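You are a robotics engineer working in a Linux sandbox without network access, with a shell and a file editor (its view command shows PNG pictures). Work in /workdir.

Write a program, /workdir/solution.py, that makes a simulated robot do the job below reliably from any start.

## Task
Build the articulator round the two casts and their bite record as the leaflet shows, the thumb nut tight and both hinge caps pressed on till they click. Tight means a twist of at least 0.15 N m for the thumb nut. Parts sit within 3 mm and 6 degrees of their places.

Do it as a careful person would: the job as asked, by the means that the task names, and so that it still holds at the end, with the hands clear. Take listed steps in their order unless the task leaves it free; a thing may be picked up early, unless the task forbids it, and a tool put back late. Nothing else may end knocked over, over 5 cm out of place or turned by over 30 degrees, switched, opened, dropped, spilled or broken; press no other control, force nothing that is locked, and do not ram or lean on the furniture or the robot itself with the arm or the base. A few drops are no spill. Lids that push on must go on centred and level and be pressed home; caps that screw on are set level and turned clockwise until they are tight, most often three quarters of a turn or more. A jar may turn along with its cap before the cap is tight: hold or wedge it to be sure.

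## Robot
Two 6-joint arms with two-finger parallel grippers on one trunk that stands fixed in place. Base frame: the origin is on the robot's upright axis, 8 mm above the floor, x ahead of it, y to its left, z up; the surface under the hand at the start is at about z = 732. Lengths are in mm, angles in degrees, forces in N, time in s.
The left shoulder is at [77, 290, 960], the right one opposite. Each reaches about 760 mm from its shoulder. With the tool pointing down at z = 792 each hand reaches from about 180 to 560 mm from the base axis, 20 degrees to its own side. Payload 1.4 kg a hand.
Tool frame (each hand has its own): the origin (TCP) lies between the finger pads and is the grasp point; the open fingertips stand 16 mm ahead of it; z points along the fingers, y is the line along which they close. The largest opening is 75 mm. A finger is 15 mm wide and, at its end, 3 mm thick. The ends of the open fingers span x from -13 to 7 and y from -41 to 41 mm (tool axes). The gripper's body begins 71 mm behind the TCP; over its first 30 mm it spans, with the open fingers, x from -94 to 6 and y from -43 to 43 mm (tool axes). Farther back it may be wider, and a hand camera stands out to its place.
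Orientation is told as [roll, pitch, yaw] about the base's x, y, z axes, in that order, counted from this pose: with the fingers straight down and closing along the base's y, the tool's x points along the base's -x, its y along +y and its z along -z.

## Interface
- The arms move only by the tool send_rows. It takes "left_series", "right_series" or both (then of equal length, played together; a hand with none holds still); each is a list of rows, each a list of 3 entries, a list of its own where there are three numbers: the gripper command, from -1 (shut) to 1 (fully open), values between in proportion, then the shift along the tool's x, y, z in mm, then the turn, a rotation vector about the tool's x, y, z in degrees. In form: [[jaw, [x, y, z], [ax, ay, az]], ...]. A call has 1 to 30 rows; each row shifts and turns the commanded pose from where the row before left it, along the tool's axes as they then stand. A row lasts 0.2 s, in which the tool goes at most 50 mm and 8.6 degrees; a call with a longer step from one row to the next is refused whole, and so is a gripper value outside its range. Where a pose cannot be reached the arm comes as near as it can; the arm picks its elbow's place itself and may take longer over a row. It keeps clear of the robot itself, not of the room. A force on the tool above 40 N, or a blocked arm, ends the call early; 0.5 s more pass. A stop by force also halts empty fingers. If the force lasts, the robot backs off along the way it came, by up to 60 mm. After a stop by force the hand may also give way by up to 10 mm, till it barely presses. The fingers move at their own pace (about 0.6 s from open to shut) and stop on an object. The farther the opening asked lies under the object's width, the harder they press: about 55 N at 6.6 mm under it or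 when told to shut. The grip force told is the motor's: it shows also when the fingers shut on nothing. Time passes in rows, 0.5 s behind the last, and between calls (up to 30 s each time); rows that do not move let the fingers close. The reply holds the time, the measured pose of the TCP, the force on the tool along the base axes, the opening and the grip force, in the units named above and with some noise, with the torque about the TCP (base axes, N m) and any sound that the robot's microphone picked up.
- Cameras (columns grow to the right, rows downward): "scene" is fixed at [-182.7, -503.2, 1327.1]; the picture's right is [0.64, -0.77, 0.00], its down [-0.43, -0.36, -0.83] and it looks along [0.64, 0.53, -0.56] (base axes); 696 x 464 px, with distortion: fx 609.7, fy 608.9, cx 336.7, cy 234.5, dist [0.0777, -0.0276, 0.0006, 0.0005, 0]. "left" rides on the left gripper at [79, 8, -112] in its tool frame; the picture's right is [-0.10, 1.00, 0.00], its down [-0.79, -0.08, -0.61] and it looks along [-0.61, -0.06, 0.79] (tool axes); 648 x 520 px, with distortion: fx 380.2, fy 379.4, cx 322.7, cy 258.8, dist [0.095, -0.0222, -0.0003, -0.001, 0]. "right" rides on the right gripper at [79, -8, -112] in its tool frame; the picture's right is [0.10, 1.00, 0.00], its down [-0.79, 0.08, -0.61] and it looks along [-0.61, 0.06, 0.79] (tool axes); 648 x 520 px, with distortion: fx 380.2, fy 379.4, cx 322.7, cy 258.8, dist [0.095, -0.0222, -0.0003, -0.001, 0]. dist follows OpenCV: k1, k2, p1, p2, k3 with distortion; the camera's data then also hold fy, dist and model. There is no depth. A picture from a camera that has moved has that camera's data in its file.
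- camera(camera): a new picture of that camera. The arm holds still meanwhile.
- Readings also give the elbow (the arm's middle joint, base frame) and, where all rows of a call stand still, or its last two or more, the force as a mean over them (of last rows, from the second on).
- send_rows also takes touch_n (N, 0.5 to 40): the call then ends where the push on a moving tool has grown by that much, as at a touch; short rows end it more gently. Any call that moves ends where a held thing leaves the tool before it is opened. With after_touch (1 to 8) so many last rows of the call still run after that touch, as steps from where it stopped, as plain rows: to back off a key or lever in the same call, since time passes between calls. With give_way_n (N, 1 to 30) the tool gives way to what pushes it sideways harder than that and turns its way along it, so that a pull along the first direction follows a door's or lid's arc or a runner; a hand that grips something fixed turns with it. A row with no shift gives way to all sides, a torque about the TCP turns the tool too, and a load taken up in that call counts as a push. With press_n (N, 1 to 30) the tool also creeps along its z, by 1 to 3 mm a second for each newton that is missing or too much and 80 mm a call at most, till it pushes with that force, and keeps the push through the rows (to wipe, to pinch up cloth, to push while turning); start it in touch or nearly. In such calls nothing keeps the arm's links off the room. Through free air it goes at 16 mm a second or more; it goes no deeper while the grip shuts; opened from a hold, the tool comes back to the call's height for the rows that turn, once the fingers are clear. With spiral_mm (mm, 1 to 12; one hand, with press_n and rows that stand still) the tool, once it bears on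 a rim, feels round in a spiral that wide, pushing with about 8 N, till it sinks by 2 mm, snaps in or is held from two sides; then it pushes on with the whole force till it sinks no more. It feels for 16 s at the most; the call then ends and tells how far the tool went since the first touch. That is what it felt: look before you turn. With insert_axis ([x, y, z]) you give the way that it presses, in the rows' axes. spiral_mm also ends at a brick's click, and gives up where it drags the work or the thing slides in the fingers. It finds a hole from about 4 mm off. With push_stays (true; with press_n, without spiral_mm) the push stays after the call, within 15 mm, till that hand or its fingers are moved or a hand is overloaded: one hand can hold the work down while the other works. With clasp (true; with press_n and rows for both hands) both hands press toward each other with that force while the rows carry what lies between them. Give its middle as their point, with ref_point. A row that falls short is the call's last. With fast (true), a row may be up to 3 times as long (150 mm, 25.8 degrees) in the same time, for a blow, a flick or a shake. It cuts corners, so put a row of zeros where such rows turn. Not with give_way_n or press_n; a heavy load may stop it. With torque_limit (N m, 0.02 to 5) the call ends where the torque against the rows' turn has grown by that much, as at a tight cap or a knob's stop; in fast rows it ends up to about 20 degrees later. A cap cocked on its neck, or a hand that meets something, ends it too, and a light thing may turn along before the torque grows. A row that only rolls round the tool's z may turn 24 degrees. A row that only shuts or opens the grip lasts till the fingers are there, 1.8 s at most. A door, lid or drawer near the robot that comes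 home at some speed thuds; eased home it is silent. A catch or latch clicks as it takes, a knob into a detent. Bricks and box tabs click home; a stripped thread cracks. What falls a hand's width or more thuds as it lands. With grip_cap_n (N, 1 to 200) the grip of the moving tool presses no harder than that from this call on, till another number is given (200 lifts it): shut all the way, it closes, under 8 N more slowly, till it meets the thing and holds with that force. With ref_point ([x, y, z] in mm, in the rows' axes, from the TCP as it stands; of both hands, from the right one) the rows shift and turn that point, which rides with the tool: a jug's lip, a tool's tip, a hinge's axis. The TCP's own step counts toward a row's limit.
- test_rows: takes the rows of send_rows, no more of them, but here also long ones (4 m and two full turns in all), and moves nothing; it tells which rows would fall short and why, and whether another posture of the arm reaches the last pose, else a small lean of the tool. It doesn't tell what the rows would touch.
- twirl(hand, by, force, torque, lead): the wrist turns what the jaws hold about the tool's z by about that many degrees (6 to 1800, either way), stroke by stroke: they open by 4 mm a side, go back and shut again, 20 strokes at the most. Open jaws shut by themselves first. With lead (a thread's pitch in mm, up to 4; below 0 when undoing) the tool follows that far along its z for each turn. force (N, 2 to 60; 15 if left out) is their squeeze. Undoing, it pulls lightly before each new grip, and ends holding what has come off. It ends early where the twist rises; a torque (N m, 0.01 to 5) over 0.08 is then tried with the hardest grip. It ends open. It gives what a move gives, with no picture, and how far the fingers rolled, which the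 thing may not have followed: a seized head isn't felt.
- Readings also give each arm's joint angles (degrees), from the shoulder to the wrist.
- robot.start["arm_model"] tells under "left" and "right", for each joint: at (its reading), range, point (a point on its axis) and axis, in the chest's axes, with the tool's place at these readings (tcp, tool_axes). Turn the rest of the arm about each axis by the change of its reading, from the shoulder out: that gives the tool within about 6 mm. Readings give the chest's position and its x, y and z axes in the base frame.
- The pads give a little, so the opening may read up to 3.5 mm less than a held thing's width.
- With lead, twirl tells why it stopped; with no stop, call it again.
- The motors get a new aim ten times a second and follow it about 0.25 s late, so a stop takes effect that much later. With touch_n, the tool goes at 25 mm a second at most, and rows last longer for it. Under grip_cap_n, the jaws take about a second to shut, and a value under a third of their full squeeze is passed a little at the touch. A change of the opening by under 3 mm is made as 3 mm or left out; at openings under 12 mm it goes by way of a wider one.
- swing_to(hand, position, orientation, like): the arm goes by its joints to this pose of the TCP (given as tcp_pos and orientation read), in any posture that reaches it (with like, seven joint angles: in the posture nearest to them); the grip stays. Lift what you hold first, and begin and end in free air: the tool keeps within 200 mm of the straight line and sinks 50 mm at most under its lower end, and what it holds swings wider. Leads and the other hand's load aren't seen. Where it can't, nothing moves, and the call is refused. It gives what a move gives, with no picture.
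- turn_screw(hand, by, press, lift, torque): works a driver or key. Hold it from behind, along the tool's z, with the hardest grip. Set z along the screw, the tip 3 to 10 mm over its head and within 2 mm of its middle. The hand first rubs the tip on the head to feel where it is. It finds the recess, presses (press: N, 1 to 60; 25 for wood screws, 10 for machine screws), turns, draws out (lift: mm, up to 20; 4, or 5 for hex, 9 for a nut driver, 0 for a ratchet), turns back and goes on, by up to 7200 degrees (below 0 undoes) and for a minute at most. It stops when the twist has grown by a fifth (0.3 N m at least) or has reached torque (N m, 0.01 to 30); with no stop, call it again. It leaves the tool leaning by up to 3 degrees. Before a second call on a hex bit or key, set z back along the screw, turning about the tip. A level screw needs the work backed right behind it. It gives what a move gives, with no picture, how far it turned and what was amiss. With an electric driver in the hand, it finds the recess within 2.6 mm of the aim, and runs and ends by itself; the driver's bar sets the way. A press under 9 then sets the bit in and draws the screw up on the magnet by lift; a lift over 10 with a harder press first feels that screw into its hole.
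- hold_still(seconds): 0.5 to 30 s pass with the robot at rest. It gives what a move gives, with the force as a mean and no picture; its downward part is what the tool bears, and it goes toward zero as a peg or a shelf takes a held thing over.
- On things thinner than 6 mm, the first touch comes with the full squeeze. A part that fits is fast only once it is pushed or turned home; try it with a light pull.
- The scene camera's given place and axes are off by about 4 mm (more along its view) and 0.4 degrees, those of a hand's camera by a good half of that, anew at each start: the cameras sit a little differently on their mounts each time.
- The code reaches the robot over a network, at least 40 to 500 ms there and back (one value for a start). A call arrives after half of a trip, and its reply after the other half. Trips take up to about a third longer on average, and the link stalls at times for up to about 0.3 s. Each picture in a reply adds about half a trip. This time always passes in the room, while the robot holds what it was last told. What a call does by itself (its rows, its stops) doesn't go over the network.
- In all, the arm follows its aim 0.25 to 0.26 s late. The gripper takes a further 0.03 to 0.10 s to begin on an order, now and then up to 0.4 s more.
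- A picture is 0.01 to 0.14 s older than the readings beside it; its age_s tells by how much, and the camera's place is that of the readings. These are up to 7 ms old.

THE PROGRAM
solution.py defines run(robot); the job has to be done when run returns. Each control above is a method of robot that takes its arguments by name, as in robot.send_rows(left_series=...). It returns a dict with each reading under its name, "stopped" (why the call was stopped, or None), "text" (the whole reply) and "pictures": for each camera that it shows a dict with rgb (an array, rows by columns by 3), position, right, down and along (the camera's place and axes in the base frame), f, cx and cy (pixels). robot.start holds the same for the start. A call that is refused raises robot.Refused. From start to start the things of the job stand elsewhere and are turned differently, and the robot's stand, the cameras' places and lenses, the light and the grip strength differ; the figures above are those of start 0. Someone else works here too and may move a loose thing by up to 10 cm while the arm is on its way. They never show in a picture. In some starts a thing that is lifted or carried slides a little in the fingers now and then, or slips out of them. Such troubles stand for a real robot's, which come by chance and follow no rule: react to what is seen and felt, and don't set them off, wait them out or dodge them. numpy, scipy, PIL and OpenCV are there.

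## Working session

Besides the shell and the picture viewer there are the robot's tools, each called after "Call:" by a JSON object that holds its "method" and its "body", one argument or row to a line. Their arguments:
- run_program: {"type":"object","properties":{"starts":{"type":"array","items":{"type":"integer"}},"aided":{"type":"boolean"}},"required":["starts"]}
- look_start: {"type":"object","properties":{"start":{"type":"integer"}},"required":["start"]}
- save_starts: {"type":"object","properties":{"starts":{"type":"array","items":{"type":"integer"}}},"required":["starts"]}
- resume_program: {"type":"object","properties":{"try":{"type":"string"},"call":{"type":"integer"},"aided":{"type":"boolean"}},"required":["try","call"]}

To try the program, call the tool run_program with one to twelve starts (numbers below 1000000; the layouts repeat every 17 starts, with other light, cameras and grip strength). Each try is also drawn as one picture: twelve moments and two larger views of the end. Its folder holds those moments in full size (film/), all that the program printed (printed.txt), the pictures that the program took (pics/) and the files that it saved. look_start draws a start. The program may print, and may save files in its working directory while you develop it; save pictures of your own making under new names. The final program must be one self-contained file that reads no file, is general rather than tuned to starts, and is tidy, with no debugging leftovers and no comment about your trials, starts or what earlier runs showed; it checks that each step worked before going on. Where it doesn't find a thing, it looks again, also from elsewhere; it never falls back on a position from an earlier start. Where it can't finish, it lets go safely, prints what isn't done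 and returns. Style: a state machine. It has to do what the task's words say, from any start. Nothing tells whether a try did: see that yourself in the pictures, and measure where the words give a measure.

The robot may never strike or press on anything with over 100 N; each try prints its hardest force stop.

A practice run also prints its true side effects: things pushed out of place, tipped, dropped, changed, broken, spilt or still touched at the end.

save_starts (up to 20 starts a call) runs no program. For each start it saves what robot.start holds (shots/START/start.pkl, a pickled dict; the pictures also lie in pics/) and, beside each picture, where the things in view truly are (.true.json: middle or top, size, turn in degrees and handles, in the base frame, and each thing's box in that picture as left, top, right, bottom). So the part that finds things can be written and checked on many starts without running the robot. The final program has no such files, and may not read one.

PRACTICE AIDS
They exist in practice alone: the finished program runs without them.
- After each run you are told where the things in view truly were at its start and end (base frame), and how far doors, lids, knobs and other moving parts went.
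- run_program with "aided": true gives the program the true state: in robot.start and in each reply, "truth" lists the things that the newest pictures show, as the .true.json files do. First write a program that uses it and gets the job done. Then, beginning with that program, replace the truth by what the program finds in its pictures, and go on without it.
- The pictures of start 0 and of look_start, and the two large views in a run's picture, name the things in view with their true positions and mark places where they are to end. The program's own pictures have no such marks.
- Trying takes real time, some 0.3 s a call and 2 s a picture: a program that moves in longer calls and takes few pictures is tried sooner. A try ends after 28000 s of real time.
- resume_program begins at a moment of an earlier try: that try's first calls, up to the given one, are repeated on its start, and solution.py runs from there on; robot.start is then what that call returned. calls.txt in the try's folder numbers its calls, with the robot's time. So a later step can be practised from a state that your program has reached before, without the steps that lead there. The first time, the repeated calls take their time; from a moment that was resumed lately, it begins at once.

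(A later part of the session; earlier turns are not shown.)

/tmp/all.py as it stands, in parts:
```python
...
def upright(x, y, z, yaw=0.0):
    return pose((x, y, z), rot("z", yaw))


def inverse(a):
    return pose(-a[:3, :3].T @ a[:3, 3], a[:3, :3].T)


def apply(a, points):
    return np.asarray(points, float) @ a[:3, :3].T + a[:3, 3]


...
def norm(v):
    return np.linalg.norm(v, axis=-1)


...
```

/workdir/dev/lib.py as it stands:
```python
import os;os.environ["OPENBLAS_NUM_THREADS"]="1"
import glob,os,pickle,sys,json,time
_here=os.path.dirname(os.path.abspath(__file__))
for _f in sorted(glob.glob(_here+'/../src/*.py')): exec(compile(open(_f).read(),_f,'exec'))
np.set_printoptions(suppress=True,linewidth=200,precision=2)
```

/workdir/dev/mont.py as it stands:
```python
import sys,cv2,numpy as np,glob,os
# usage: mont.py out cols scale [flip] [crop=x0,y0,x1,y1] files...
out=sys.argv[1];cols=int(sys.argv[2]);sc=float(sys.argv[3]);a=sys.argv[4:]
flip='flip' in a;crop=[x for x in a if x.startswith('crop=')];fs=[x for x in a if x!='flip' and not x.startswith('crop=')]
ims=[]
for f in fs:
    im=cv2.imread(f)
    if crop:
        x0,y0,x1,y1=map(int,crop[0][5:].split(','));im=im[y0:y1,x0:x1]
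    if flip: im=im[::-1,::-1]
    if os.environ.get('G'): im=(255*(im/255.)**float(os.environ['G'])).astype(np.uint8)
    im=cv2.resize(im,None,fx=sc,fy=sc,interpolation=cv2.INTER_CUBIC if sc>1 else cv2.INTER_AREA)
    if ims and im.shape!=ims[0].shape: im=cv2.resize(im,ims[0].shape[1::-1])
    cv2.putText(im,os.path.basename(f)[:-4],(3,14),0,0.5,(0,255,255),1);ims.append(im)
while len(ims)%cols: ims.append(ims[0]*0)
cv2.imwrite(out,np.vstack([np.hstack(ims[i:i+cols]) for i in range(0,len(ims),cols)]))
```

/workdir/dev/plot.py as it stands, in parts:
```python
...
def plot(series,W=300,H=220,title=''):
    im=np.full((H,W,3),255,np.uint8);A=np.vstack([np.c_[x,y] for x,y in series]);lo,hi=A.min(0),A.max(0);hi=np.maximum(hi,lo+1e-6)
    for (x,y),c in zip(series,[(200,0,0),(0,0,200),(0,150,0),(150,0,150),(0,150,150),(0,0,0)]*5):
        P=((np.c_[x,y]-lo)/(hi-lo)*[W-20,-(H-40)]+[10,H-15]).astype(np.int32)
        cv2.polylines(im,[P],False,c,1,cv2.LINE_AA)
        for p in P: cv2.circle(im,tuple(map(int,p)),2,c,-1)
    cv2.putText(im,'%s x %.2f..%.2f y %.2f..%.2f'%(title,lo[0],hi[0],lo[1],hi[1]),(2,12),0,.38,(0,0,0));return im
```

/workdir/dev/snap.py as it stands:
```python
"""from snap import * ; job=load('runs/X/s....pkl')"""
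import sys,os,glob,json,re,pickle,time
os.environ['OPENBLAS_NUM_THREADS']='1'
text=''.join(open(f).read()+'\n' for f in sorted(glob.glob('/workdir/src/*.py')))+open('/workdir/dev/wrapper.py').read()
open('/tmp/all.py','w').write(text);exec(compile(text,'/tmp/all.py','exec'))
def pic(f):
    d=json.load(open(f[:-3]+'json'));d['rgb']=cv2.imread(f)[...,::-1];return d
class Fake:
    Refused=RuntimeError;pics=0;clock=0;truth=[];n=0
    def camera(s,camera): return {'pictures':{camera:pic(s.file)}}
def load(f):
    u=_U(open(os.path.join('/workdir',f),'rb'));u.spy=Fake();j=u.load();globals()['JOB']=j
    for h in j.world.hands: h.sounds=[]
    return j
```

Call:
{"method": "run_program", "body": {
  "starts": [1,2,3,4,5,12,13,14,15],
  "aided": true
}}

```text
start 1: the program ran to its end; ended at 2341 s after 1444 calls; force stops 0; side effects: none; picture: runs/025_start1/film.png
truly, at the start (base frame, mm): incisal table middle [300.0, -17.0, 749.0], turned -88.0 degrees; mounting plate middle [465.0, 201.0, 748.0], turned -85.0 degrees; yellow lower cast middle [465.0, 368.0, 758.0], turned -159.0 degrees; bite record middle [553.0, 265.0, 744.0], turned -99.0 degrees; green upper cast middle [390.0, 241.0, 768.0], turned 94.0 degrees; fork post middle [568.0, -138.0, 805.0], turned -101.0 degrees; fork post middle [548.0, -236.0, 805.0], turned -101.0 degrees; articulator arm middle [428.0, -171.0, 744.0], turned 179.0 degrees; incisal pin middle [558.0, -189.0, 800.0], turned -101.0 degrees; hinge cap middle [302.0, -140.0, 746.0], turned -120.0 degrees; hinge cap middle [473.0, -391.0, 746.0], turned 164.0 degrees; thumb nut middle [369.0, -351.0, 745.0], turned 25.0 degrees; articulator frame middle [462.0, 57.0, 752.0], turned -90.0 degrees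; post stand middle [558.0, -187.0, 753.0], turned -101.0 degrees; articulator leaflet middle [711.0, 57.0, 871.0], turned -90.0 degrees
truly, at the end (base frame, mm): incisal table middle [400.0, 56.0, 759.0], turned -74.0 degrees; mounting plate middle [473.0, 55.0, 763.0], turned 0.0 degrees; yellow lower cast middle [465.0, 368.0, 758.0], turned -159.0 degrees; bite record middle [553.0, 265.0, 744.0], turned -99.0 degrees; green upper cast middle [390.0, 241.0, 768.0], turned 94.0 degrees; fork post middle [568.0, -138.0, 805.0], turned -101.0 degrees; fork post middle [548.0, -236.0, 805.0], turned -101.0 degrees; articulator arm middle [428.0, -171.0, 744.0], turned 179.0 degrees; incisal pin middle [558.0, -189.0, 800.0], turned -101.0 degrees; hinge cap middle [302.0, -140.0, 746.0], turned -120.0 degrees; hinge cap middle [473.0, -391.0, 746.0], turned 164.0 degrees; thumb nut middle [369.0, -351.0, 745.0], turned 25.0 degrees; disinfectant spray bottle trigger middle [585.0, -562.0, 1088.0], turned to -0.0 degrees (shut 0.0, open 20.0); disinfectant spray bottle middle [585.0, -593.0, 1020.0], turned -90.0 degrees; post stand middle [558.0, -187.0, 753.0], turned -101.0 degrees
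truly, parts that move: disinfectant spray bottle trigger turns from 0 (shut) to 20 (open) degrees: -0 at the start, -0 to -0 on the way, -0 at the end
insert, mounting plate: it does not go in
insert, mounting plate: it does not go in
insert, mounting plate: it does not go in
insert, mounting plate: it does not go in
insert, mounting plate: it does not go in
insert, mounting plate: it does not go in
insert, mounting plate: it does not go in
insert, mounting plate: it does not go in
insert, mounting plate: it does not go in
insert, mounting plate: it does not go in
insert, mounting plate: it does not go in
insert, mounting plate: it does not go in
not done: the mounting plate is not fitted
not done: the lower cast is not fitted
not done: the bite record is not fitted
not done: the upper cast is not fitted
not done: the left post is not fitted
not done: the right post is not fitted
not done: the arm is not fitted
not done: the thumb nut is not fitted
not done: the left cap is not fitted
not done: the right cap is not fitted
not done: the incisal pin is not fitted
calls 1444 pics 213 clock 2341 cpu 124

start 2: the program ran to its end; ended at 1687 s after 934 calls; force stops 0; side effects: none; picture: runs/025_start2/film.png
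truly, at the start (base frame, mm): incisal table middle [363.0, 120.0, 755.0], turned 28.0 degrees; mounting plate middle [459.0, 166.0, 754.0], turned -92.0 degrees; yellow lower cast middle [439.0, 263.0, 764.0], turned 55.0 degrees; bite record middle [325.0, 293.0, 749.0], turned 116.0 degrees; green upper cast middle [549.0, 162.0, 774.0], turned -101.0 degrees; fork post middle [563.0, -285.0, 811.0], turned -94.0 degrees; fork post middle [556.0, -385.0, 811.0], turned -94.0 degrees; articulator arm middle [405.0, -202.0, 750.0], turned -97.0 degrees; incisal pin middle [560.0, -337.0, 806.0], turned -94.0 degrees; hinge cap middle [470.0, -313.0, 751.0], turned 94.0 degrees; hinge cap middle [481.0, -450.0, 751.0], turned -65.0 degrees; thumb nut middle [308.0, -66.0, 751.0], turned 131.0 degrees; post stand middle [560.0, -335.0, 759.0], turned -94.0 degrees; articulator frame middle [447.0, -7.0, 758.0], turned -94.0 degrees; articulator leaflet middle [698.0, -22.0, 877.0], turned -95.0 degrees
truly, at the end (base frame, mm): mounting plate middle [456.0, -7.0, 764.0], turned -95.0 degrees; yellow lower cast middle [455.0, -7.0, 787.0], turned -96.0 degrees; bite record middle [453.0, -7.0, 808.0], turned -94.0 degrees; green upper cast middle [455.0, -6.0, 840.0], turned -95.0 degrees; fork post middle [517.0, 43.0, 809.0], turned -95.0 degrees; articulator arm middle [446.0, -5.0, 852.0], turned -95.0 degrees; incisal pin middle [559.0, -337.0, 806.0], turned -94.0 degrees; hinge cap middle [517.0, 43.0, 867.0], turned 131.0 degrees; hinge cap middle [481.0, -450.0, 751.0], turned -65.0 degrees; model tongue middle [475.0, 488.0, 765.0], turned -94.0 degrees; disinfectant spray bottle trigger middle [524.0, -633.0, 1094.0], turned to -0.0 degrees (shut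 0.0, open 20.0); disinfectant spray bottle middle [522.0, -664.0, 1026.0], turned -94.0 degrees; model canine middle [507.0, 578.0, 777.0], turned -94.0 degrees; post stand middle [558.0, -335.0, 759.0], turned -94.0 degrees; tooth stand middle [484.0, 607.0, 759.0], turned -94.0 degrees; model premolar middle [559.0, 574.0, 774.0], turned -94.0 degrees
truly, parts that move: disinfectant spray bottle trigger turns from 0 (shut) to 20 (open) degrees: -0 at the start, -0 to -0 on the way, -0 at the end
choose, right cap: it is not to be seen
search, right cap: the right cap is nowhere to be seen
search, right cap: the right cap is nowhere to be seen
search, right cap: the right cap is nowhere to be seen
search, right cap: the right cap is nowhere to be seen
search, right cap: the right cap is nowhere to be seen
search, right cap: the right cap is nowhere to be seen
search, right cap: the right cap is nowhere to be seen
search, right cap: the right cap is nowhere to be seen
not done: the right cap is not fitted
not done: the incisal pin is not fitted
calls 934 pics 229 clock 1687 cpu 180

start 3: the program ran to its end; ended at 1934 s after 1011 calls; force stops 0; side effects: none; picture: runs/025_start3/film.png
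truly, at the start (base frame, mm): incisal table middle [423.0, 180.0, 758.0], turned -90.0 degrees; mounting plate middle [619.0, 318.0, 757.0], turned 123.0 degrees; yellow lower cast middle [513.0, 386.0, 766.0], turned -58.0 degrees; bite record middle [477.0, 270.0, 752.0], turned 47.0 degrees; green upper cast middle [566.0, 172.0, 777.0], turned -118.0 degrees; fork post middle [554.0, -94.0, 814.0], turned -97.0 degrees; fork post middle [541.0, -193.0, 814.0], turned -97.0 degrees; articulator arm middle [450.0, -306.0, 753.0], turned 92.0 degrees; incisal pin middle [548.0, -146.0, 809.0], turned -97.0 degrees; hinge cap middle [436.0, -87.0, 754.0], turned -163.0 degrees; hinge cap middle [383.0, -184.0, 754.0], turned 162.0 degrees; thumb nut middle [370.0, -73.0, 754.0], turned 155.0 degrees; disinfectant spray bottle middle [575.0, -615.0, 1029.0], turned -97.0 degrees; articulator frame middle [529.0, 44.0, 761.0], turned -97.0 degrees
truly, at the end (base frame, mm): incisal table middle [468.0, 51.0, 768.0], turned -113.0 degrees; mounting plate middle [538.0, 43.0, 767.0], turned 82.0 degrees; yellow lower cast middle [537.0, 43.0, 789.0], turned -99.0 degrees; bite record middle [535.0, 44.0, 811.0], turned -97.0 degrees; green upper cast middle [537.0, 44.0, 842.0], turned -96.0 degrees; fork post middle [601.0, 91.0, 812.0], turned -96.0 degrees; fork post middle [589.0, -18.0, 812.0], turned -97.0 degrees; articulator arm middle [528.0, 45.0, 855.0], turned -97.0 degrees; incisal pin middle [467.0, 51.0, 829.0], turned -67.0 degrees; hinge cap middle [601.0, 91.0, 869.0], turned -139.0 degrees; hinge cap middle [589.0, -18.0, 869.0], turned -171.0 degrees; thumb nut middle [537.0, 44.0, 868.0], turned 165.0 degrees; disinfectant spray bottle middle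 [575.0, -615.0, 1029.0], turned -97.0 degrees; model tongue middle [579.0, 537.0, 768.0], turned -97.0 degrees; model molar middle [512.0, 637.0, 776.0], turned -97.0 degrees; model incisor middle [564.0, 631.0, 779.0], turned -97.0 degrees
truly, parts that move: disinfectant spray bottle trigger turns from 0 (shut) to 20 (open) degrees: -0 at the start, -0 to -0 on the way, -0 at the end
calls 1011 pics 204 clock 1934 cpu 208

start 4: the program ran to its end; ended at 1727 s after 873 calls; force stops 1, the hardest at 40 N; side effects: none; picture: runs/025_start4/film.png
truly, at the start (base frame, mm): incisal table middle [659.0, 384.0, 752.0], turned 149.0 degrees; mounting plate middle [490.0, 428.0, 751.0], turned 76.0 degrees; yellow lower cast middle [530.0, 248.0, 761.0], turned 56.0 degrees; bite record middle [337.0, 382.0, 746.0], turned -79.0 degrees; green upper cast middle [356.0, 252.0, 771.0], turned -41.0 degrees; fork post middle [546.0, -159.0, 808.0], turned -80.0 degrees; fork post middle [564.0, -258.0, 808.0], turned -80.0 degrees; articulator arm middle [382.0, -86.0, 747.0], turned -65.0 degrees; incisal pin middle [556.0, -210.0, 803.0], turned -80.0 degrees; hinge cap middle [696.0, -281.0, 748.0], turned -157.0 degrees; hinge cap middle [421.0, -312.0, 748.0], turned 104.0 degrees; thumb nut middle [538.0, -66.0, 748.0], turned -169.0 degrees; articulator frame middle [450.0, 104.0, 755.0], turned -91.0 degrees; disinfectant spray bottle middle [563.0, -548.0, 1023.0], turned -91.0 degrees; disinfectant spray bottle trigger middle [563.0, -517.0, 1091.0], turned to -0.0 degrees (shut 0.0, open 20.0); articulator leaflet middle [698.0, 107.0, 873.0], turned -91.0 degrees
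truly, at the end (base frame, mm): incisal table middle [388.0, 105.0, 762.0], turned 117.0 degrees; mounting plate middle [460.0, 104.0, 761.0], turned 88.0 degrees; yellow lower cast middle [459.0, 104.0, 784.0], turned -92.0 degrees; bite record middle [456.0, 103.0, 805.0], turned -93.0 degrees; green upper cast middle [458.0, 104.0, 837.0], turned -92.0 degrees; fork post middle [517.0, 158.0, 806.0], turned -91.0 degrees; fork post middle [515.0, 48.0, 806.0], turned -92.0 degrees; articulator arm middle [449.0, 105.0, 849.0], turned -91.0 degrees; incisal pin middle [388.0, 106.0, 823.0], turned -45.0 degrees; hinge cap middle [515.0, 48.0, 863.0], turned -134.0 degrees; hinge cap middle [517.0, 158.0, 863.0], turned -163.0 degrees; thumb nut middle [458.0, 104.0, 862.0], turned -172.0 degrees; disinfectant spray bottle trigger middle [563.0, -517.0, 1091.0], turned to -0.0 degrees (shut 0.0, open 20.0); disinfectant spray bottle middle [563.0, -548.0, 1023.0], turned -91.0 degrees; model tongue middle [450.0, 599.0, 762.0], turned -91.0 degrees; post stand middle [550.0, -209.0, 756.0], turned -80.0 degrees
truly, parts that move: disinfectant spray bottle trigger turns from 0 (shut) to 20 (open) degrees: -0 at the start, -0 to -0 on the way, -0 at the end
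press, right cap: stopped: stopped in row 2 (left hand): the force on the tool passed its limit at 40 N (the readings are from after the stop); the commanded pose is now the measured one
calls 873 pics 166 clock 1727 cpu 154

start 5: the program ran to its end; ended at 2760 s after 1426 calls; force stops 0; side effects: none; picture: runs/025_start5/film.png
truly, at the start (base frame, mm): incisal table middle [371.0, 287.0, 746.0], turned -155.0 degrees; mounting plate middle [323.0, 181.0, 745.0], turned 80.0 degrees; yellow lower cast middle [502.0, 357.0, 754.0], turned -138.0 degrees; bite record middle [498.0, 249.0, 740.0], turned 172.0 degrees; green upper cast middle [416.0, 199.0, 765.0], turned 171.0 degrees; fork post middle [562.0, -170.0, 802.0], turned -83.0 degrees; fork post middle [574.0, -269.0, 802.0], turned -83.0 degrees; articulator arm middle [419.0, -157.0, 741.0], turned 135.0 degrees; incisal pin middle [569.0, -221.0, 797.0], turned -83.0 degrees; hinge cap middle [375.0, -316.0, 742.0], turned 83.0 degrees; hinge cap middle [458.0, -339.0, 742.0], turned -165.0 degrees; thumb nut middle [519.0, 156.0, 742.0], turned -19.0 degrees; articulator frame middle [457.0, 44.0, 749.0], turned -88.0 degrees; post stand middle [568.0, -219.0, 750.0], turned -83.0 degrees; articulator leaflet middle [698.0, 143.0, 867.0], turned -88.0 degrees
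truly, at the end (base frame, mm): incisal table middle [394.0, 42.0, 756.0], turned 163.0 degrees; mounting plate middle [467.0, 45.0, 763.0], turned 2.0 degrees; yellow lower cast middle [502.0, 357.0, 754.0], turned -138.0 degrees; bite record middle [498.0, 249.0, 740.0], turned 172.0 degrees; green upper cast middle [416.0, 199.0, 765.0], turned 171.0 degrees; fork post middle [562.0, -170.0, 802.0], turned -83.0 degrees; fork post middle [574.0, -269.0, 802.0], turned -83.0 degrees; articulator arm middle [419.0, -157.0, 741.0], turned 135.0 degrees; incisal pin middle [569.0, -221.0, 797.0], turned -83.0 degrees; hinge cap middle [375.0, -316.0, 742.0], turned 83.0 degrees; hinge cap middle [458.0, -339.0, 742.0], turned -165.0 degrees; thumb nut middle [519.0, 156.0, 742.0], turned -19.0 degrees; model tongue middle [429.0, 539.0, 756.0], turned -88.0 degrees; model molar middle [348.0, 627.0, 764.0], turned -88.0 degrees; disinfectant spray bottle middle [604.0, -601.0, 1017.0], turned -88.0 degrees; tooth stand middle [425.0, 658.0, 750.0], turned -88.0 degrees
insert, mounting plate: it does not go in
insert, mounting plate: it does not go in
insert, mounting plate: it does not go in
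insert, mounting plate: it does not go in
insert, mounting plate: it does not go in
insert, mounting plate: it does not go in
insert, mounting plate: it does not go in
insert, mounting plate: it does not go in
insert, mounting plate: it does not go in
insert, mounting plate: it does not go in
insert, mounting plate: it does not go in
insert, mounting plate: it does not go in
not done: the mounting plate is not fitted
not done: the lower cast is not fitted
not done: the bite record is not fitted
not done: the upper cast is not fitted
not done: the left post is not fitted
not done: the right post is not fitted
not done: the arm is not fitted
not done: the thumb nut is not fitted
not done: the left cap is not fitted
not done: the right cap is not fitted
not done: the incisal pin is not fitted
calls 1426 pics 214 clock 2760 cpu 126

start 12: the program ran to its end; ended at 1672 s after 860 calls; force stops 0; side effects: none; picture: runs/025_start12/film.png
truly, at the start (base frame, mm): incisal table middle [402.0, 303.0, 749.0], turned -173.0 degrees; mounting plate middle [459.0, 401.0, 748.0], turned 118.0 degrees; yellow lower cast middle [504.0, 500.0, 757.0], turned -90.0 degrees; bite record middle [351.0, 474.0, 743.0], turned -178.0 degrees; green upper cast middle [466.0, 275.0, 768.0], turned -2.0 degrees; fork post middle [575.0, -133.0, 805.0], turned -95.0 degrees; fork post middle [566.0, -232.0, 805.0], turned -95.0 degrees; articulator arm middle [422.0, -56.0, 744.0], turned -99.0 degrees; incisal pin middle [571.0, -184.0, 800.0], turned -95.0 degrees; hinge cap middle [359.0, -295.0, 745.0], turned -71.0 degrees; hinge cap middle [291.0, 32.0, 745.0], turned 130.0 degrees; thumb nut middle [294.0, -93.0, 745.0], turned 138.0 degrees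; disinfectant spray bottle middle [527.0, -507.0, 1020.0], turned -93.0 degrees; articulator frame middle [443.0, 149.0, 752.0], turned -93.0 degrees; disinfectant spray bottle trigger middle [528.0, -476.0, 1088.0], turned to -0.0 degrees (shut 0.0, open 20.0); articulator leaflet middle [664.0, 204.0, 870.0], turned -97.0 degrees
truly, at the end (base frame, mm): incisal table middle [381.0, 153.0, 759.0], turned -177.0 degrees; mounting plate middle [453.0, 149.0, 758.0], turned 86.0 degrees; yellow lower cast middle [452.0, 149.0, 780.0], turned -94.0 degrees; bite record middle [449.0, 150.0, 802.0], turned -94.0 degrees; green upper cast middle [451.0, 150.0, 833.0], turned -93.0 degrees; fork post middle [512.0, 200.0, 803.0], turned -93.0 degrees; fork post middle [505.0, 91.0, 803.0], turned -93.0 degrees; articulator arm middle [441.0, 150.0, 846.0], turned -94.0 degrees; incisal pin middle [380.0, 153.0, 820.0], turned -49.0 degrees; hinge cap middle [505.0, 91.0, 860.0], turned -29.0 degrees; hinge cap middle [512.0, 200.0, 860.0], turned 177.0 degrees; thumb nut middle [452.0, 150.0, 859.0], turned 149.0 degrees; disinfectant spray bottle trigger middle [528.0, -476.0, 1088.0], turned to -0.0 degrees (shut 0.0, open 20.0); disinfectant spray bottle middle [527.0, -507.0, 1020.0], turned -93.0 degrees; model tongue middle [464.0, 644.0, 759.0], turned -93.0 degrees; articulator frame middle [443.0, 149.0, 752.0], turned -93.0 degrees
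truly, parts that move: disinfectant spray bottle trigger turns from 0 (shut) to 20 (open) degrees: -0 at the start, -0 to -0 on the way, -0 at the end
calls 860 pics 159 clock 1672 cpu 124

start 13: the program ran to its end; ended at 1479 s after 773 calls; force stops 0; side effects: none; picture: runs/025_start13/film.png
truly, at the start (base frame, mm): incisal table middle [339.0, 265.0, 755.0], turned -87.0 degrees; mounting plate middle [442.0, 340.0, 754.0], turned -111.0 degrees; yellow lower cast middle [337.0, 421.0, 764.0], turned -55.0 degrees; bite record middle [569.0, 382.0, 750.0], turned 108.0 degrees; green upper cast middle [561.0, 232.0, 774.0], turned -88.0 degrees; fork post middle [561.0, -168.0, 811.0], turned -81.0 degrees; fork post middle [576.0, -267.0, 811.0], turned -81.0 degrees; articulator arm middle [406.0, -96.0, 750.0], turned -75.0 degrees; incisal pin middle [570.0, -220.0, 806.0], turned -81.0 degrees; hinge cap middle [570.0, -93.0, 752.0], turned 155.0 degrees; hinge cap middle [570.0, 40.0, 752.0], turned 159.0 degrees; thumb nut middle [452.0, 213.0, 751.0], turned 98.0 degrees; model molar middle [367.0, 684.0, 774.0], turned -90.0 degrees; model tongue middle [445.0, 592.0, 765.0], turned -90.0 degrees; model incisor middle [419.0, 684.0, 776.0], turned -90.0 degrees; model canine middle [471.0, 684.0, 778.0], turned -90.0 degrees
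truly, at the end (base frame, mm): incisal table middle [393.0, 96.0, 765.0], turned -102.0 degrees; mounting plate middle [464.0, 97.0, 764.0], turned -91.0 degrees; yellow lower cast middle [464.0, 97.0, 787.0], turned -91.0 degrees; bite record middle [461.0, 97.0, 808.0], turned -94.0 degrees; green upper cast middle [464.0, 97.0, 840.0], turned -91.0 degrees; fork post middle [521.0, 152.0, 809.0], turned -90.0 degrees; fork post middle [521.0, 42.0, 809.0], turned -90.0 degrees; articulator arm middle [454.0, 98.0, 852.0], turned -90.0 degrees; incisal pin middle [555.0, -223.0, 806.0], turned -76.0 degrees; hinge cap middle [521.0, 152.0, 867.0], turned 167.0 degrees; hinge cap middle [570.0, 40.0, 752.0], turned 159.0 degrees; thumb nut middle [464.0, 97.0, 865.0], turned 69.0 degrees; disinfectant spray bottle middle [578.0, -553.0, 1027.0], turned -90.0 degrees; model tongue middle [445.0, 592.0, 765.0], turned -90.0 degrees; post stand middle [555.0, -221.0, 759.0], turned -76.0 degrees; tooth stand middle [445.0, 712.0, 759.0], turned -90.0 degrees
truly, parts that move: disinfectant spray bottle trigger turns from 0 (shut) to 20 (open) degrees: -0 at the start, -0 to -0 on the way, -0 at the end
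plan, right cap: no grasp takes the right cap to its seat
plan, right cap: no grasp takes the right cap to its seat
plan, right cap: no grasp takes the right cap to its seat
plan, right cap: no grasp takes the right cap to its seat
plan, right cap: no grasp takes the right cap to its seat
plan, right cap: no grasp takes the right cap to its seat
plan, right cap: no grasp takes the right cap to its seat
plan, right cap: no grasp takes the right cap to its seat
plan, right cap: no grasp takes the right cap to its seat
not done: the right cap is not fitted
not done: the incisal pin is not fitted
calls 773 pics 166 clock 1479 cpu 140

start 14: the program ran to its end; ended at 2480 s after 1124 calls; force stops 0; side effects: none; picture: runs/025_start14/film.png
truly, at the start (base frame, mm): incisal table middle [567.0, 344.0, 754.0], turned 81.0 degrees; mounting plate middle [508.0, 254.0, 753.0], turned -168.0 degrees; yellow lower cast middle [414.0, 311.0, 763.0], turned -122.0 degrees; bite record middle [388.0, 195.0, 749.0], turned -23.0 degrees; green upper cast middle [487.0, 171.0, 773.0], turned 6.0 degrees; fork post middle [511.0, -242.0, 810.0], turned -92.0 degrees; fork post middle [508.0, -342.0, 810.0], turned -92.0 degrees; articulator arm middle [397.0, -130.0, 749.0], turned -90.0 degrees; incisal pin middle [510.0, -294.0, 805.0], turned -92.0 degrees; hinge cap middle [371.0, -310.0, 751.0], turned 39.0 degrees; hinge cap middle [591.0, -266.0, 751.0], turned -42.0 degrees; thumb nut middle [514.0, -165.0, 750.0], turned -153.0 degrees; articulator frame middle [409.0, 42.0, 757.0], turned -91.0 degrees; disinfectant spray bottle middle [519.0, -611.0, 1026.0], turned -91.0 degrees; disinfectant spray bottle trigger middle [519.0,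 -580.0, 1093.0], turned to -0.0 degrees (shut 0.0, open 20.0); post stand middle [510.0, -292.0, 758.0], turned -92.0 degrees
truly, at the end (base frame, mm): incisal table middle [347.0, 43.0, 764.0], turned 36.0 degrees; mounting plate middle [418.0, 42.0, 763.0], turned -92.0 degrees; yellow lower cast middle [418.0, 42.0, 786.0], turned -93.0 degrees; bite record middle [415.0, 42.0, 807.0], turned -92.0 degrees; green upper cast middle [417.0, 43.0, 839.0], turned -90.0 degrees; fork post middle [476.0, 95.0, 808.0], turned -91.0 degrees; fork post middle [473.0, -15.0, 808.0], turned -91.0 degrees; articulator arm middle [408.0, 43.0, 851.0], turned -92.0 degrees; incisal pin middle [364.0, -68.0, 750.0], turned -40.0 degrees; hinge cap middle [473.0, -15.0, 866.0], turned 97.0 degrees; hinge cap middle [476.0, 95.0, 866.0], turned 13.0 degrees; thumb nut middle [417.0, 43.0, 864.0], turned -153.0 degrees; disinfectant spray bottle trigger middle [519.0, -580.0, 1093.0], turned to -0.0 degrees (shut 0.0, open 20.0); disinfectant spray bottle middle [519.0, -611.0, 1026.0], turned -91.0 degrees; model tongue middle [409.0, 537.0, 764.0], turned -91.0 degrees; post stand middle [508.0, -292.0, 758.0], turned -92.0 degrees
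truly, parts that move: disinfectant spray bottle trigger turns from 0 (shut) to 20 (open) degrees: -0 at the start, -0 to -0 on the way, -0 at the end
carry, incisal pin: stopped: stopped in row 12 (right hand): the held thing left the tool; the commanded pose is now the measured one
search, incisal pin: the incisal pin is nowhere to be seen
search, incisal pin: the incisal pin is nowhere to be seen
search, incisal pin: the incisal pin is nowhere to be seen
search, incisal pin: the incisal pin is nowhere to be seen
search, incisal pin: the incisal pin is nowhere to be seen
search, incisal pin: the incisal pin is nowhere to be seen
search, incisal pin: the incisal pin is nowhere to be seen
search, incisal pin: the incisal pin is nowhere to be seen
not done: the incisal pin is not fitted
calls 1124 pics 266 clock 2480 cpu 193

start 15: the program ran to its end; ended at 1613 s after 850 calls; force stops 0; side effects: none; picture: runs/025_start15/film.png
truly, at the start (base frame, mm): incisal table middle [307.0, 358.0, 750.0], turned 162.0 degrees; mounting plate middle [321.0, 190.0, 749.0], turned 25.0 degrees; yellow lower cast middle [388.0, 330.0, 758.0], turned -93.0 degrees; bite record middle [348.0, 443.0, 744.0], turned 26.0 degrees; green upper cast middle [551.0, 383.0, 769.0], turned 150.0 degrees; fork post middle [589.0, -146.0, 806.0], turned -104.0 degrees; fork post middle [564.0, -243.0, 806.0], turned -104.0 degrees; articulator arm middle [401.0, -73.0, 745.0], turned -94.0 degrees; incisal pin middle [577.0, -197.0, 801.0], turned -104.0 degrees; hinge cap middle [304.0, -211.0, 746.0], turned -109.0 degrees; hinge cap middle [429.0, -193.0, 746.0], turned 12.0 degrees; thumb nut middle [560.0, 267.0, 746.0], turned 14.0 degrees; disinfectant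 spray bottle middle [538.0, -525.0, 1021.0], turned -94.0 degrees; disinfectant spray bottle trigger middle [540.0, -494.0, 1089.0], turned to -0.0 degrees (shut 0.0, open 20.0); articulator frame middle [459.0, 132.0, 753.0], turned -94.0 degrees; post stand middle [577.0, -195.0, 754.0], turned -104.0 degrees
truly, at the end (base frame, mm): incisal table middle [397.0, 136.0, 760.0], turned 127.0 degrees; mounting plate middle [468.0, 131.0, 759.0], turned 85.0 degrees; yellow lower cast middle [468.0, 132.0, 781.0], turned -96.0 degrees; bite record middle [464.0, 133.0, 803.0], turned -96.0 degrees; green upper cast middle [467.0, 132.0, 834.0], turned -95.0 degrees; fork post middle [528.0, 183.0, 804.0], turned -94.0 degrees; fork post middle [521.0, 73.0, 804.0], turned -94.0 degrees; articulator arm middle [458.0, 133.0, 847.0], turned -94.0 degrees; incisal pin middle [396.0, 136.0, 821.0], turned -64.0 degrees; hinge cap middle [521.0, 73.0, 861.0], turned -66.0 degrees; hinge cap middle [528.0, 183.0, 861.0], turned 52.0 degrees; thumb nut middle [467.0, 132.0, 860.0], turned -79.0 degrees; disinfectant spray bottle trigger middle [540.0, -494.0, 1089.0], turned to -0.0 degrees (shut 0.0, open 20.0); disinfectant spray bottle middle [538.0, -525.0, 1021.0], turned -94.0 degrees; model tongue middle [483.0, 627.0, 760.0], turned -94.0 degrees; post stand middle [574.0, -195.0, 754.0], turned -104.0 degrees
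truly, parts that move: disinfectant spray bottle trigger turns from 0 (shut) to 20 (open) degrees: -0 at the start, -0 to -0 on the way, -0 at the end
carry, right cap: left hand out of reach, approached as far as the arm can: row 1 (row 1: the arm can't take that pose from this posture; short by 14.0 mm and 2.0 degrees)
calls 850 pics 167 clock 1612 cpu 125
```

```bash
cd /workdir
for s in 1 5; do grep -n "+mpla" runs/025_start$s/log.txt | cut -c1-150; grep -A22 "^PLAN mounting" runs/025_start$s/log.txt | grep -E "look|^[A-Z]" | cut -c1-170 | head -8; done; grep -E "^  look" runs/025_start2/log.txt | head -10 | cut -c1-220; python3 dev/truth.py end runs/025_start{3,4,12,14,15}
```

```text
11:  look #15 p5 l 1.5s +ffra 96/100, +llea 89/41, +ssta 83/100, +mpla 89/99, +lcas 97/82, +brec 99/100, +ucas 89/100
PLAN mounting plate #72 t=130 cpu=12
APPROACH mounting plate #72 t=130 cpu=12
  look #77 p22 l 0.4s ffra 68/56, itab 85/35, mpla 94/99, brec 98/34, ucas 87/62
GRIP mounting plate #77 t=140 cpu=13
  look #80 p23 l 0.7s ffra 64/45, itab 95/23, mpla 94/99, brec 98/33, ucas 75/56
LIFT mounting plate #84 t=153 cpu=14
  look #86 p24 l 0.6s ffra 77/43, mpla 91/92, brec 98/36, ucas 82/68
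PLAN mounting plate #301 t=500 cpu=33
16:  look #19 p7 l 0.9s ffra 92/100, llea 82/28, ssta 95/34, lcas 97/99, brec 96/59, ucas 86/74, rpos 92/40, tnut 95/100, +itab 91/99, +mpla 78/99, +a
PLAN mounting plate #72 t=150 cpu=12
APPROACH mounting plate #72 t=150 cpu=12
  look #79 p22 r 0.3s mpla 94/99, brec 98/29, ucas 66/69
GRIP mounting plate #79 t=171 cpu=12
  look #82 p23 r 0.2s mpla 94/99, ucas 74/48
LIFT mounting plate #86 t=186 cpu=13
  look #88 p24 r 0.6s mpla 86/96, lcas 86/32, ucas 73/67
PLAN mounting plate #309 t=614 cpu=32
  look #15 p5 l 1.3s +ffra 68/97, +llea 62/55, +itab 97/99, +mpla 71/99, +lcas 97/99
  look #17 p6 l 0.8s ffra 93/60, llea 57/77, mpla 77/51
  look #19 p7 l 1.0s ffra 86/68, itab 98/99, mpla 89/61, lcas 85/99, +brec 98/100, +ucas 73/77, +aarm 68/100, +tnut 94/100
  look #21 p8 l 0.5s ffra 93/91, llea 79/20, itab 85/100, mpla 64/69, lcas 90/99, brec 97/100, ucas 71/60
  look #23 p9 l 0.4s ffra 98/35, llea 82/58, mpla 77/58, ucas 81/100
  look #27 p10 r 1.9s ffra 85/98, llea 74/40, itab 86/99, mpla 92/100, ucas 62/100, aarm 61/93, +ssta 83/99, +lcap 99/100
  look #29 p11 r 0.6s ffra 89/58, llea 85/75, ssta 97/53, mpla 90/49, ucas 67/100, lpos 86/90, ipin 92/63
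  look #31 p12 r 0.6s ffra 84/76, llea 85/22, ssta 96/48, itab 85/99, mpla 92/100, lcas 97/50, ucas 64/38, rpos 85/56, aarm 62/81, tnut 79/99, lcap 99/100, ipin 90/45
  look #33 p13 r 0.6s ffra 89/90, llea 82/23, ssta 97/87, lpos 70/93, rpos 84/93, aarm 63/82, tnut 91/100, lcap 99/100, ipin 92/85
  look #35 p14 r 0.7s ffra 98/36, llea 75/64, ssta 98/87, lpos 73/93, rpos 85/93, aarm 69/44, lcap 99/65, ipin 89/85
025_start3 tab 1,0,0 | pla 0,0,0 y-1 | low 0,0,-1 y-2 | rec -1,1,0 | upp -1,1,-1 y1 | Lpos 0,0,0 y1 | Rpos 1,1,0 | arm 0,1,0 | nut -1,1,0 | Lcap 0,0,-1 | Rcap 1,1,-1 | pin 0,-1,-1 t1
025_start4 tab 0,0,0 | pla 1,0,0 y-1 | low 0,0,0 y-1 | rec -1,-1,0 y-2 | upp -1,0,0 y-1 | Rpos 0,0,0 y-1 | Lpos 0,0,0 | arm 0,1,0 | nut -1,0,0 | Lcap 0,0,-1 | Rcap 0,0,-1 | pin 0,1,-1 t1
025_start12 tab 0,1,0 | pla 1,1,0 y-1 | low 0,0,-1 y-1 | rec -1,1,0 y-1 | upp -1,1,-1 | Rpos -1,0,0 | Lpos 0,0,0 | arm -1,1,0 y-1 | nut 0,1,0 | Lcap 0,0,-1 | Rcap -1,0,-1 | pin -1,1,-1 t1
025_start14 tab 0,0,0 | pla 0,0,0 y-1 | low 0,0,0 y-2 | rec -1,0,0 y-1 | upp -1,1,0 y1 | Lpos 0,-1,0 | Rpos -1,-1,0 | arm 0,1,0 y-1 | nut -1,1,0 | Lcap 0,-1,0 | Rcap -1,-1,0
025_start15 tab 0,0,0 | pla 0,0,0 y-1 | low 0,1,-1 y-2 | rec -2,1,0 y-2 | upp -1,1,-1 y-1 | Rpos 0,0,0 | Lpos -1,1,0 | arm 0,1,0 | nut -1,1,0 | Lcap -1,1,-1 | Rcap 0,0,-1 | pin -1,0,-1 t1
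```

```bash
cd /workdir && cat dev/crop.py; python3 dev/mont.py /tmp/m.png 2 0.8 runs/025_start1/v0077.jpg runs/025_start5/v0079.jpg runs/025_start2/v0033.jpg runs/025_start2/v0035.jpg
```

```text
"""python3 dev/crop.py out.jpg cols scale x0,y0,x1,y1 run:call ... : crops of raw pictures (turned upright)"""
import sys,cv2,glob,os,pickle,numpy as np
out,cols,scale,box=sys.argv[1],int(sys.argv[2]),float(sys.argv[3]),list(map(int,sys.argv[4].split(',')))
ims=[]
for a in sys.argv[5:]:
    run,n=a.split(':');d='/workdir/runs/'+run;calls=pickle.load(open(d+'/calls.pkl','rb'))
    first=int(open(d+'/log.txt').readline().split('#')[1].split()[0])
    files=[f for f in sorted(glob.glob(d+'/pics/*.png'),key=lambda f:int(os.path.basename(f).split('_')[0])) if '/000_' not in f]
    total=sum(c[0]=='camera' for c in calls);k=sum(c[0]=='camera' for c in calls[:int(n)-first])-1
    im=cv2.imread(files[len(files)-total+k])[::-1,::-1][box[1]:box[3],box[0]:box[2]]
    im=cv2.resize((255*(im/255.)**.75).astype(np.uint8),None,fx=scale,fy=scale,interpolation=cv2.INTER_CUBIC);cv2.putText(im,a,(3,12),0,.4,(0,255,255));ims.append(im)
while len(ims)%cols: ims.append(0*ims[0])
cv2.imwrite(out,np.vstack([np.hstack(ims[i:i+cols]) for i in range(0,len(ims),cols)]))
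```

View /tmp/m.png

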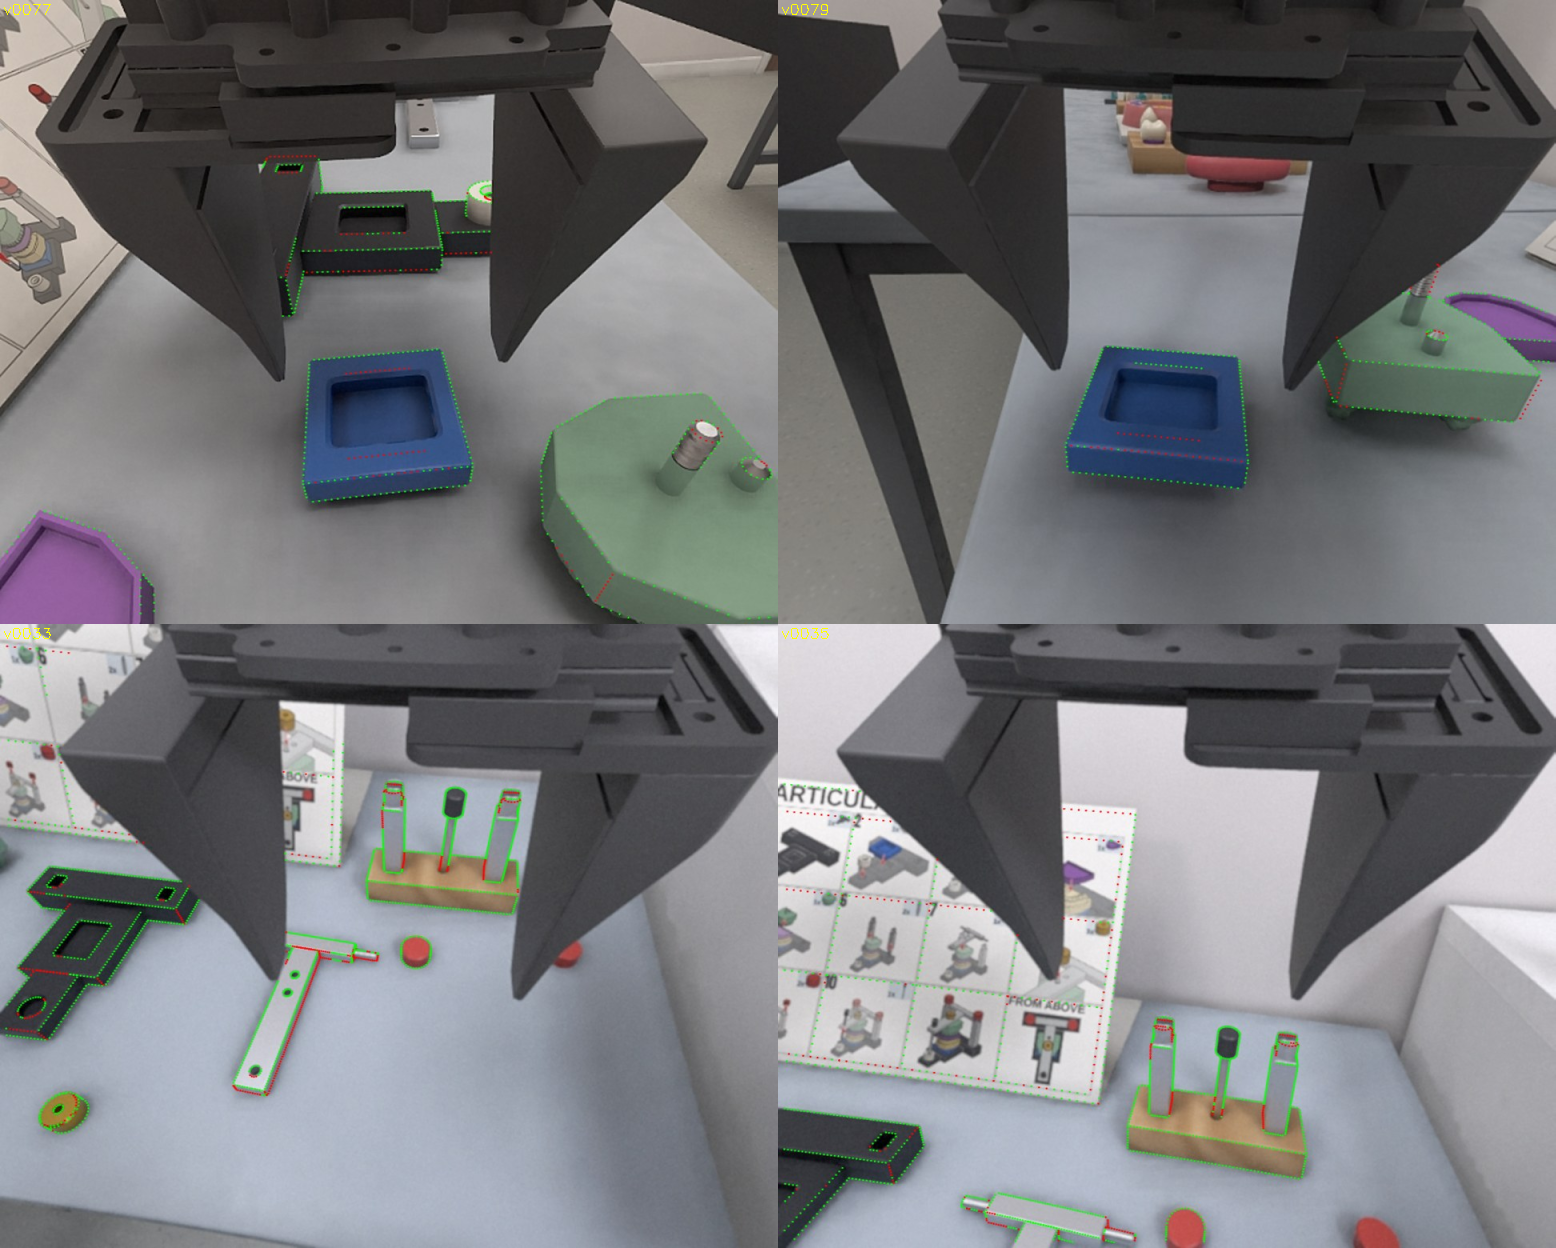

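```bash
cd /workdir && cat dev/plan_test.py && cat > dev/layouts.py <<'E'
"""the 17 layouts from the first choose snapshots -> dev/layouts.pkl {n: {name: pose}}"""
from snap import *
out={}
for n in range(17):
    for run in ('025','021','024','015','020'):
        d=f'/workdir/runs/{run}_start{n}'
        if not os.path.exists(d+'/calls.pkl'): continue
        seen={}
        for what,a,rep in pickle.load(open(d+'/calls.pkl','rb'))[:40]:
            for t in rep.get('truth',[]) if what=='camera' else []:
                seen[t['name'],tuple(np.round(np.array(t['centre'][:2])/20))]=t
        T={}
        for t in seen.values():
            l=T.setdefault(t['name'],[])
            if all(norm(np.array(u['centre'])-t['centre'])>10 for u in l): l.append(t)
        out[n]=T;break
pickle.dump(out,open('/workdir/dev/layouts.pkl','wb'))
import matplotlib;matplotlib.use('Agg');import matplotlib.pyplot as plt
fig,ax=plt.subplots(figsize=(13,6))
for n,T in out.items():
    f=T['articulator frame'][0];F=upright(*f['centre'],f['yaw']+90);print(n,f['centre'],f['yaw'],len(T.get('hinge cap',[])),[(apply(inverse(F),t['centre'])[:2].round(),t['yaw']-f['yaw']) for k in('post stand','articulator leaflet') for t in T.get(k,[])])
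    for k,c in {'incisal table':'c','mounting plate':'b','yellow lower cast':'y','bite record':'m','green upper cast':'g','articulator arm':'k','hinge cap':'r','thumb nut':'orange','post stand':'brown'}.items():
        for t in T.get(k,[]):
            p=apply(inverse(F),t['centre']);ax.plot(-p[1],p[0],'o',color=c);ax.text(-p[1]+3,p[0],str(n),fontsize=7)
ax.set_aspect('equal');ax.grid();plt.tight_layout();plt.savefig('/tmp/l.png',dpi=90)
E
cd dev && python3 layouts.py; cd ..; python3 - <<'E'
import pickle
for s in (13,4):
    old=None
    for i,(n,k,r) in enumerate(pickle.load(open(f'runs/025_start{s}/calls.pkl','rb'))):
        for t in r.get('truth',[]) if n=='camera' else []:
            if t['name']=='post stand' and (t['centre'],t['yaw'])!=old: old=(t['centre'],t['yaw']);print(s,i+1,old)
E
```

```text
from lib import *
NAMES={'articulator frame':['frame'],'articulator leaflet':['leaflet'],'post stand':['stand'],'incisal table':['incisal table'],'mounting plate':['mounting plate'],'yellow lower cast':['lower cast'],'bite record':['bite record'],'green upper cast':['upper cast'],'articulator arm':['arm'],'thumb nut':['thumb nut'],'hinge cap':['left cap','right cap']}
class Fake:
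    def __init__(s,n): s.start=pickle.load(open(f'/workdir/shots/{n}/start.pkl','rb'))
def truths(n):
    T={}
    for f in glob.glob(f'/workdir/shots/{n}/pics/*.true.json'):
        for x in json.load(open(f))['things']:
            if 'yaw' in x and not any(x['centre']==y['centre'] for y in T.get(x['name'],[])): T.setdefault(x['name'],[]).append(x)
    return T
def make(n):
    w=World(Fake(n));T=truths(n);tz=T['articulator frame'][0]['foot_top_z'][0];w.bench.rest=pose((0,0,tz))
    for k,names in NAMES.items():
        for x,nm in zip(T.get(k,[]),names):
            t=w.named[nm];t.attach(w.bench,upright(*x['centre'][:2],0,x['yaw']+90),spread(1,1));t.found=True
    w.site=w.frame.placed
    if not w.leaflet.found: w.leaflet.attach(w.bench,w.frame.rest@pose((250,0,0)),spread(1,1));w.leaflet.found=True
    if w.stand.found: Sight(w,w.left,None).fill_stand()
    for h in w.hands: h.linkage.follow(PARKED.copy())
    return w
if __name__=='__main__':
  for n in map(int,sys.argv[1:]):
    w=make(n);out=[];t0=time.time()
    for p in w.parts:
        if not p.found: out.append(p.name+'?')
        for k in range(3):
            if not p.found: break
            try: m=Planner(w,p).next_move()
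            except Setback as e: out.append('FAIL '+p.name);break
            h=m.hand;tilt=np.degrees(np.arcsin(-m.pick[2,0]))
            s='%s:%s%.0f/%.1f'%(p.name.split()[0][0]+p.name.split()[-1][:3],h.name[0],tilt,m.cost)
            dest=m.stopover[0].placed@m.stopover[1] if m.stopover else w.seat_of(p)
            h.other.linkage.follow(PARKED.copy())
            try:
                g=h.joints_for(shifted(p.placed@m.pick,hover(p,m.grip)*UP));Room(w,h).way(g);h.linkage.follow(g)
                p.attach(h.tool,inverse(m.place),spread(1,1));h.reply[h.name+'_finger_gap']=m.grip.width
                g=h.joints_for(shifted(dest@m.place,(p.kind.mouth+15)*UP));Room(w,h,p).way(g,p)
            except Setback as e: s+='(NOWAY)'
            h.linkage.follow(h.joints_for(shifted(dest@m.place,hover(p,m.grip)*UP)))
            out.append(s+('>' if m.stopover else ''))
            if not m.stopover: break
            p.attach(*m.stopover,spread(1,1))
        p.attach(w.frame,p.seat,spread(1,1));p.set_on=p.found=True
    print(n,w.frame.placed[:2,3],' '.join(out),'%.0fs'%(time.time()-t0),flush=True)
13 17 ([569.0, -218.0, 759.0], -81.0)
13 227 ([567.0, -218.0, 759.0], -80.0)
13 231 ([558.0, -220.0, 759.0], -74.0)
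13 304 ([555.0, -221.0, 759.0], -76.0)
4 15 ([555.0, -208.0, 756.0], -80.0)
4 221 ([553.0, -209.0, 756.0], -78.0)
4 309 ([550.0, -209.0, 756.0], -80.0)Traceback (most recent call last):
  File "/workdir/dev/layouts.py", line 18, in <module>
    import matplotlib;matplotlib.use('Agg');import matplotlib.pyplot as plt
    ^^^^^^^^^^^^^^^^^
ModuleNotFoundError: No module named 'matplotlib'
```

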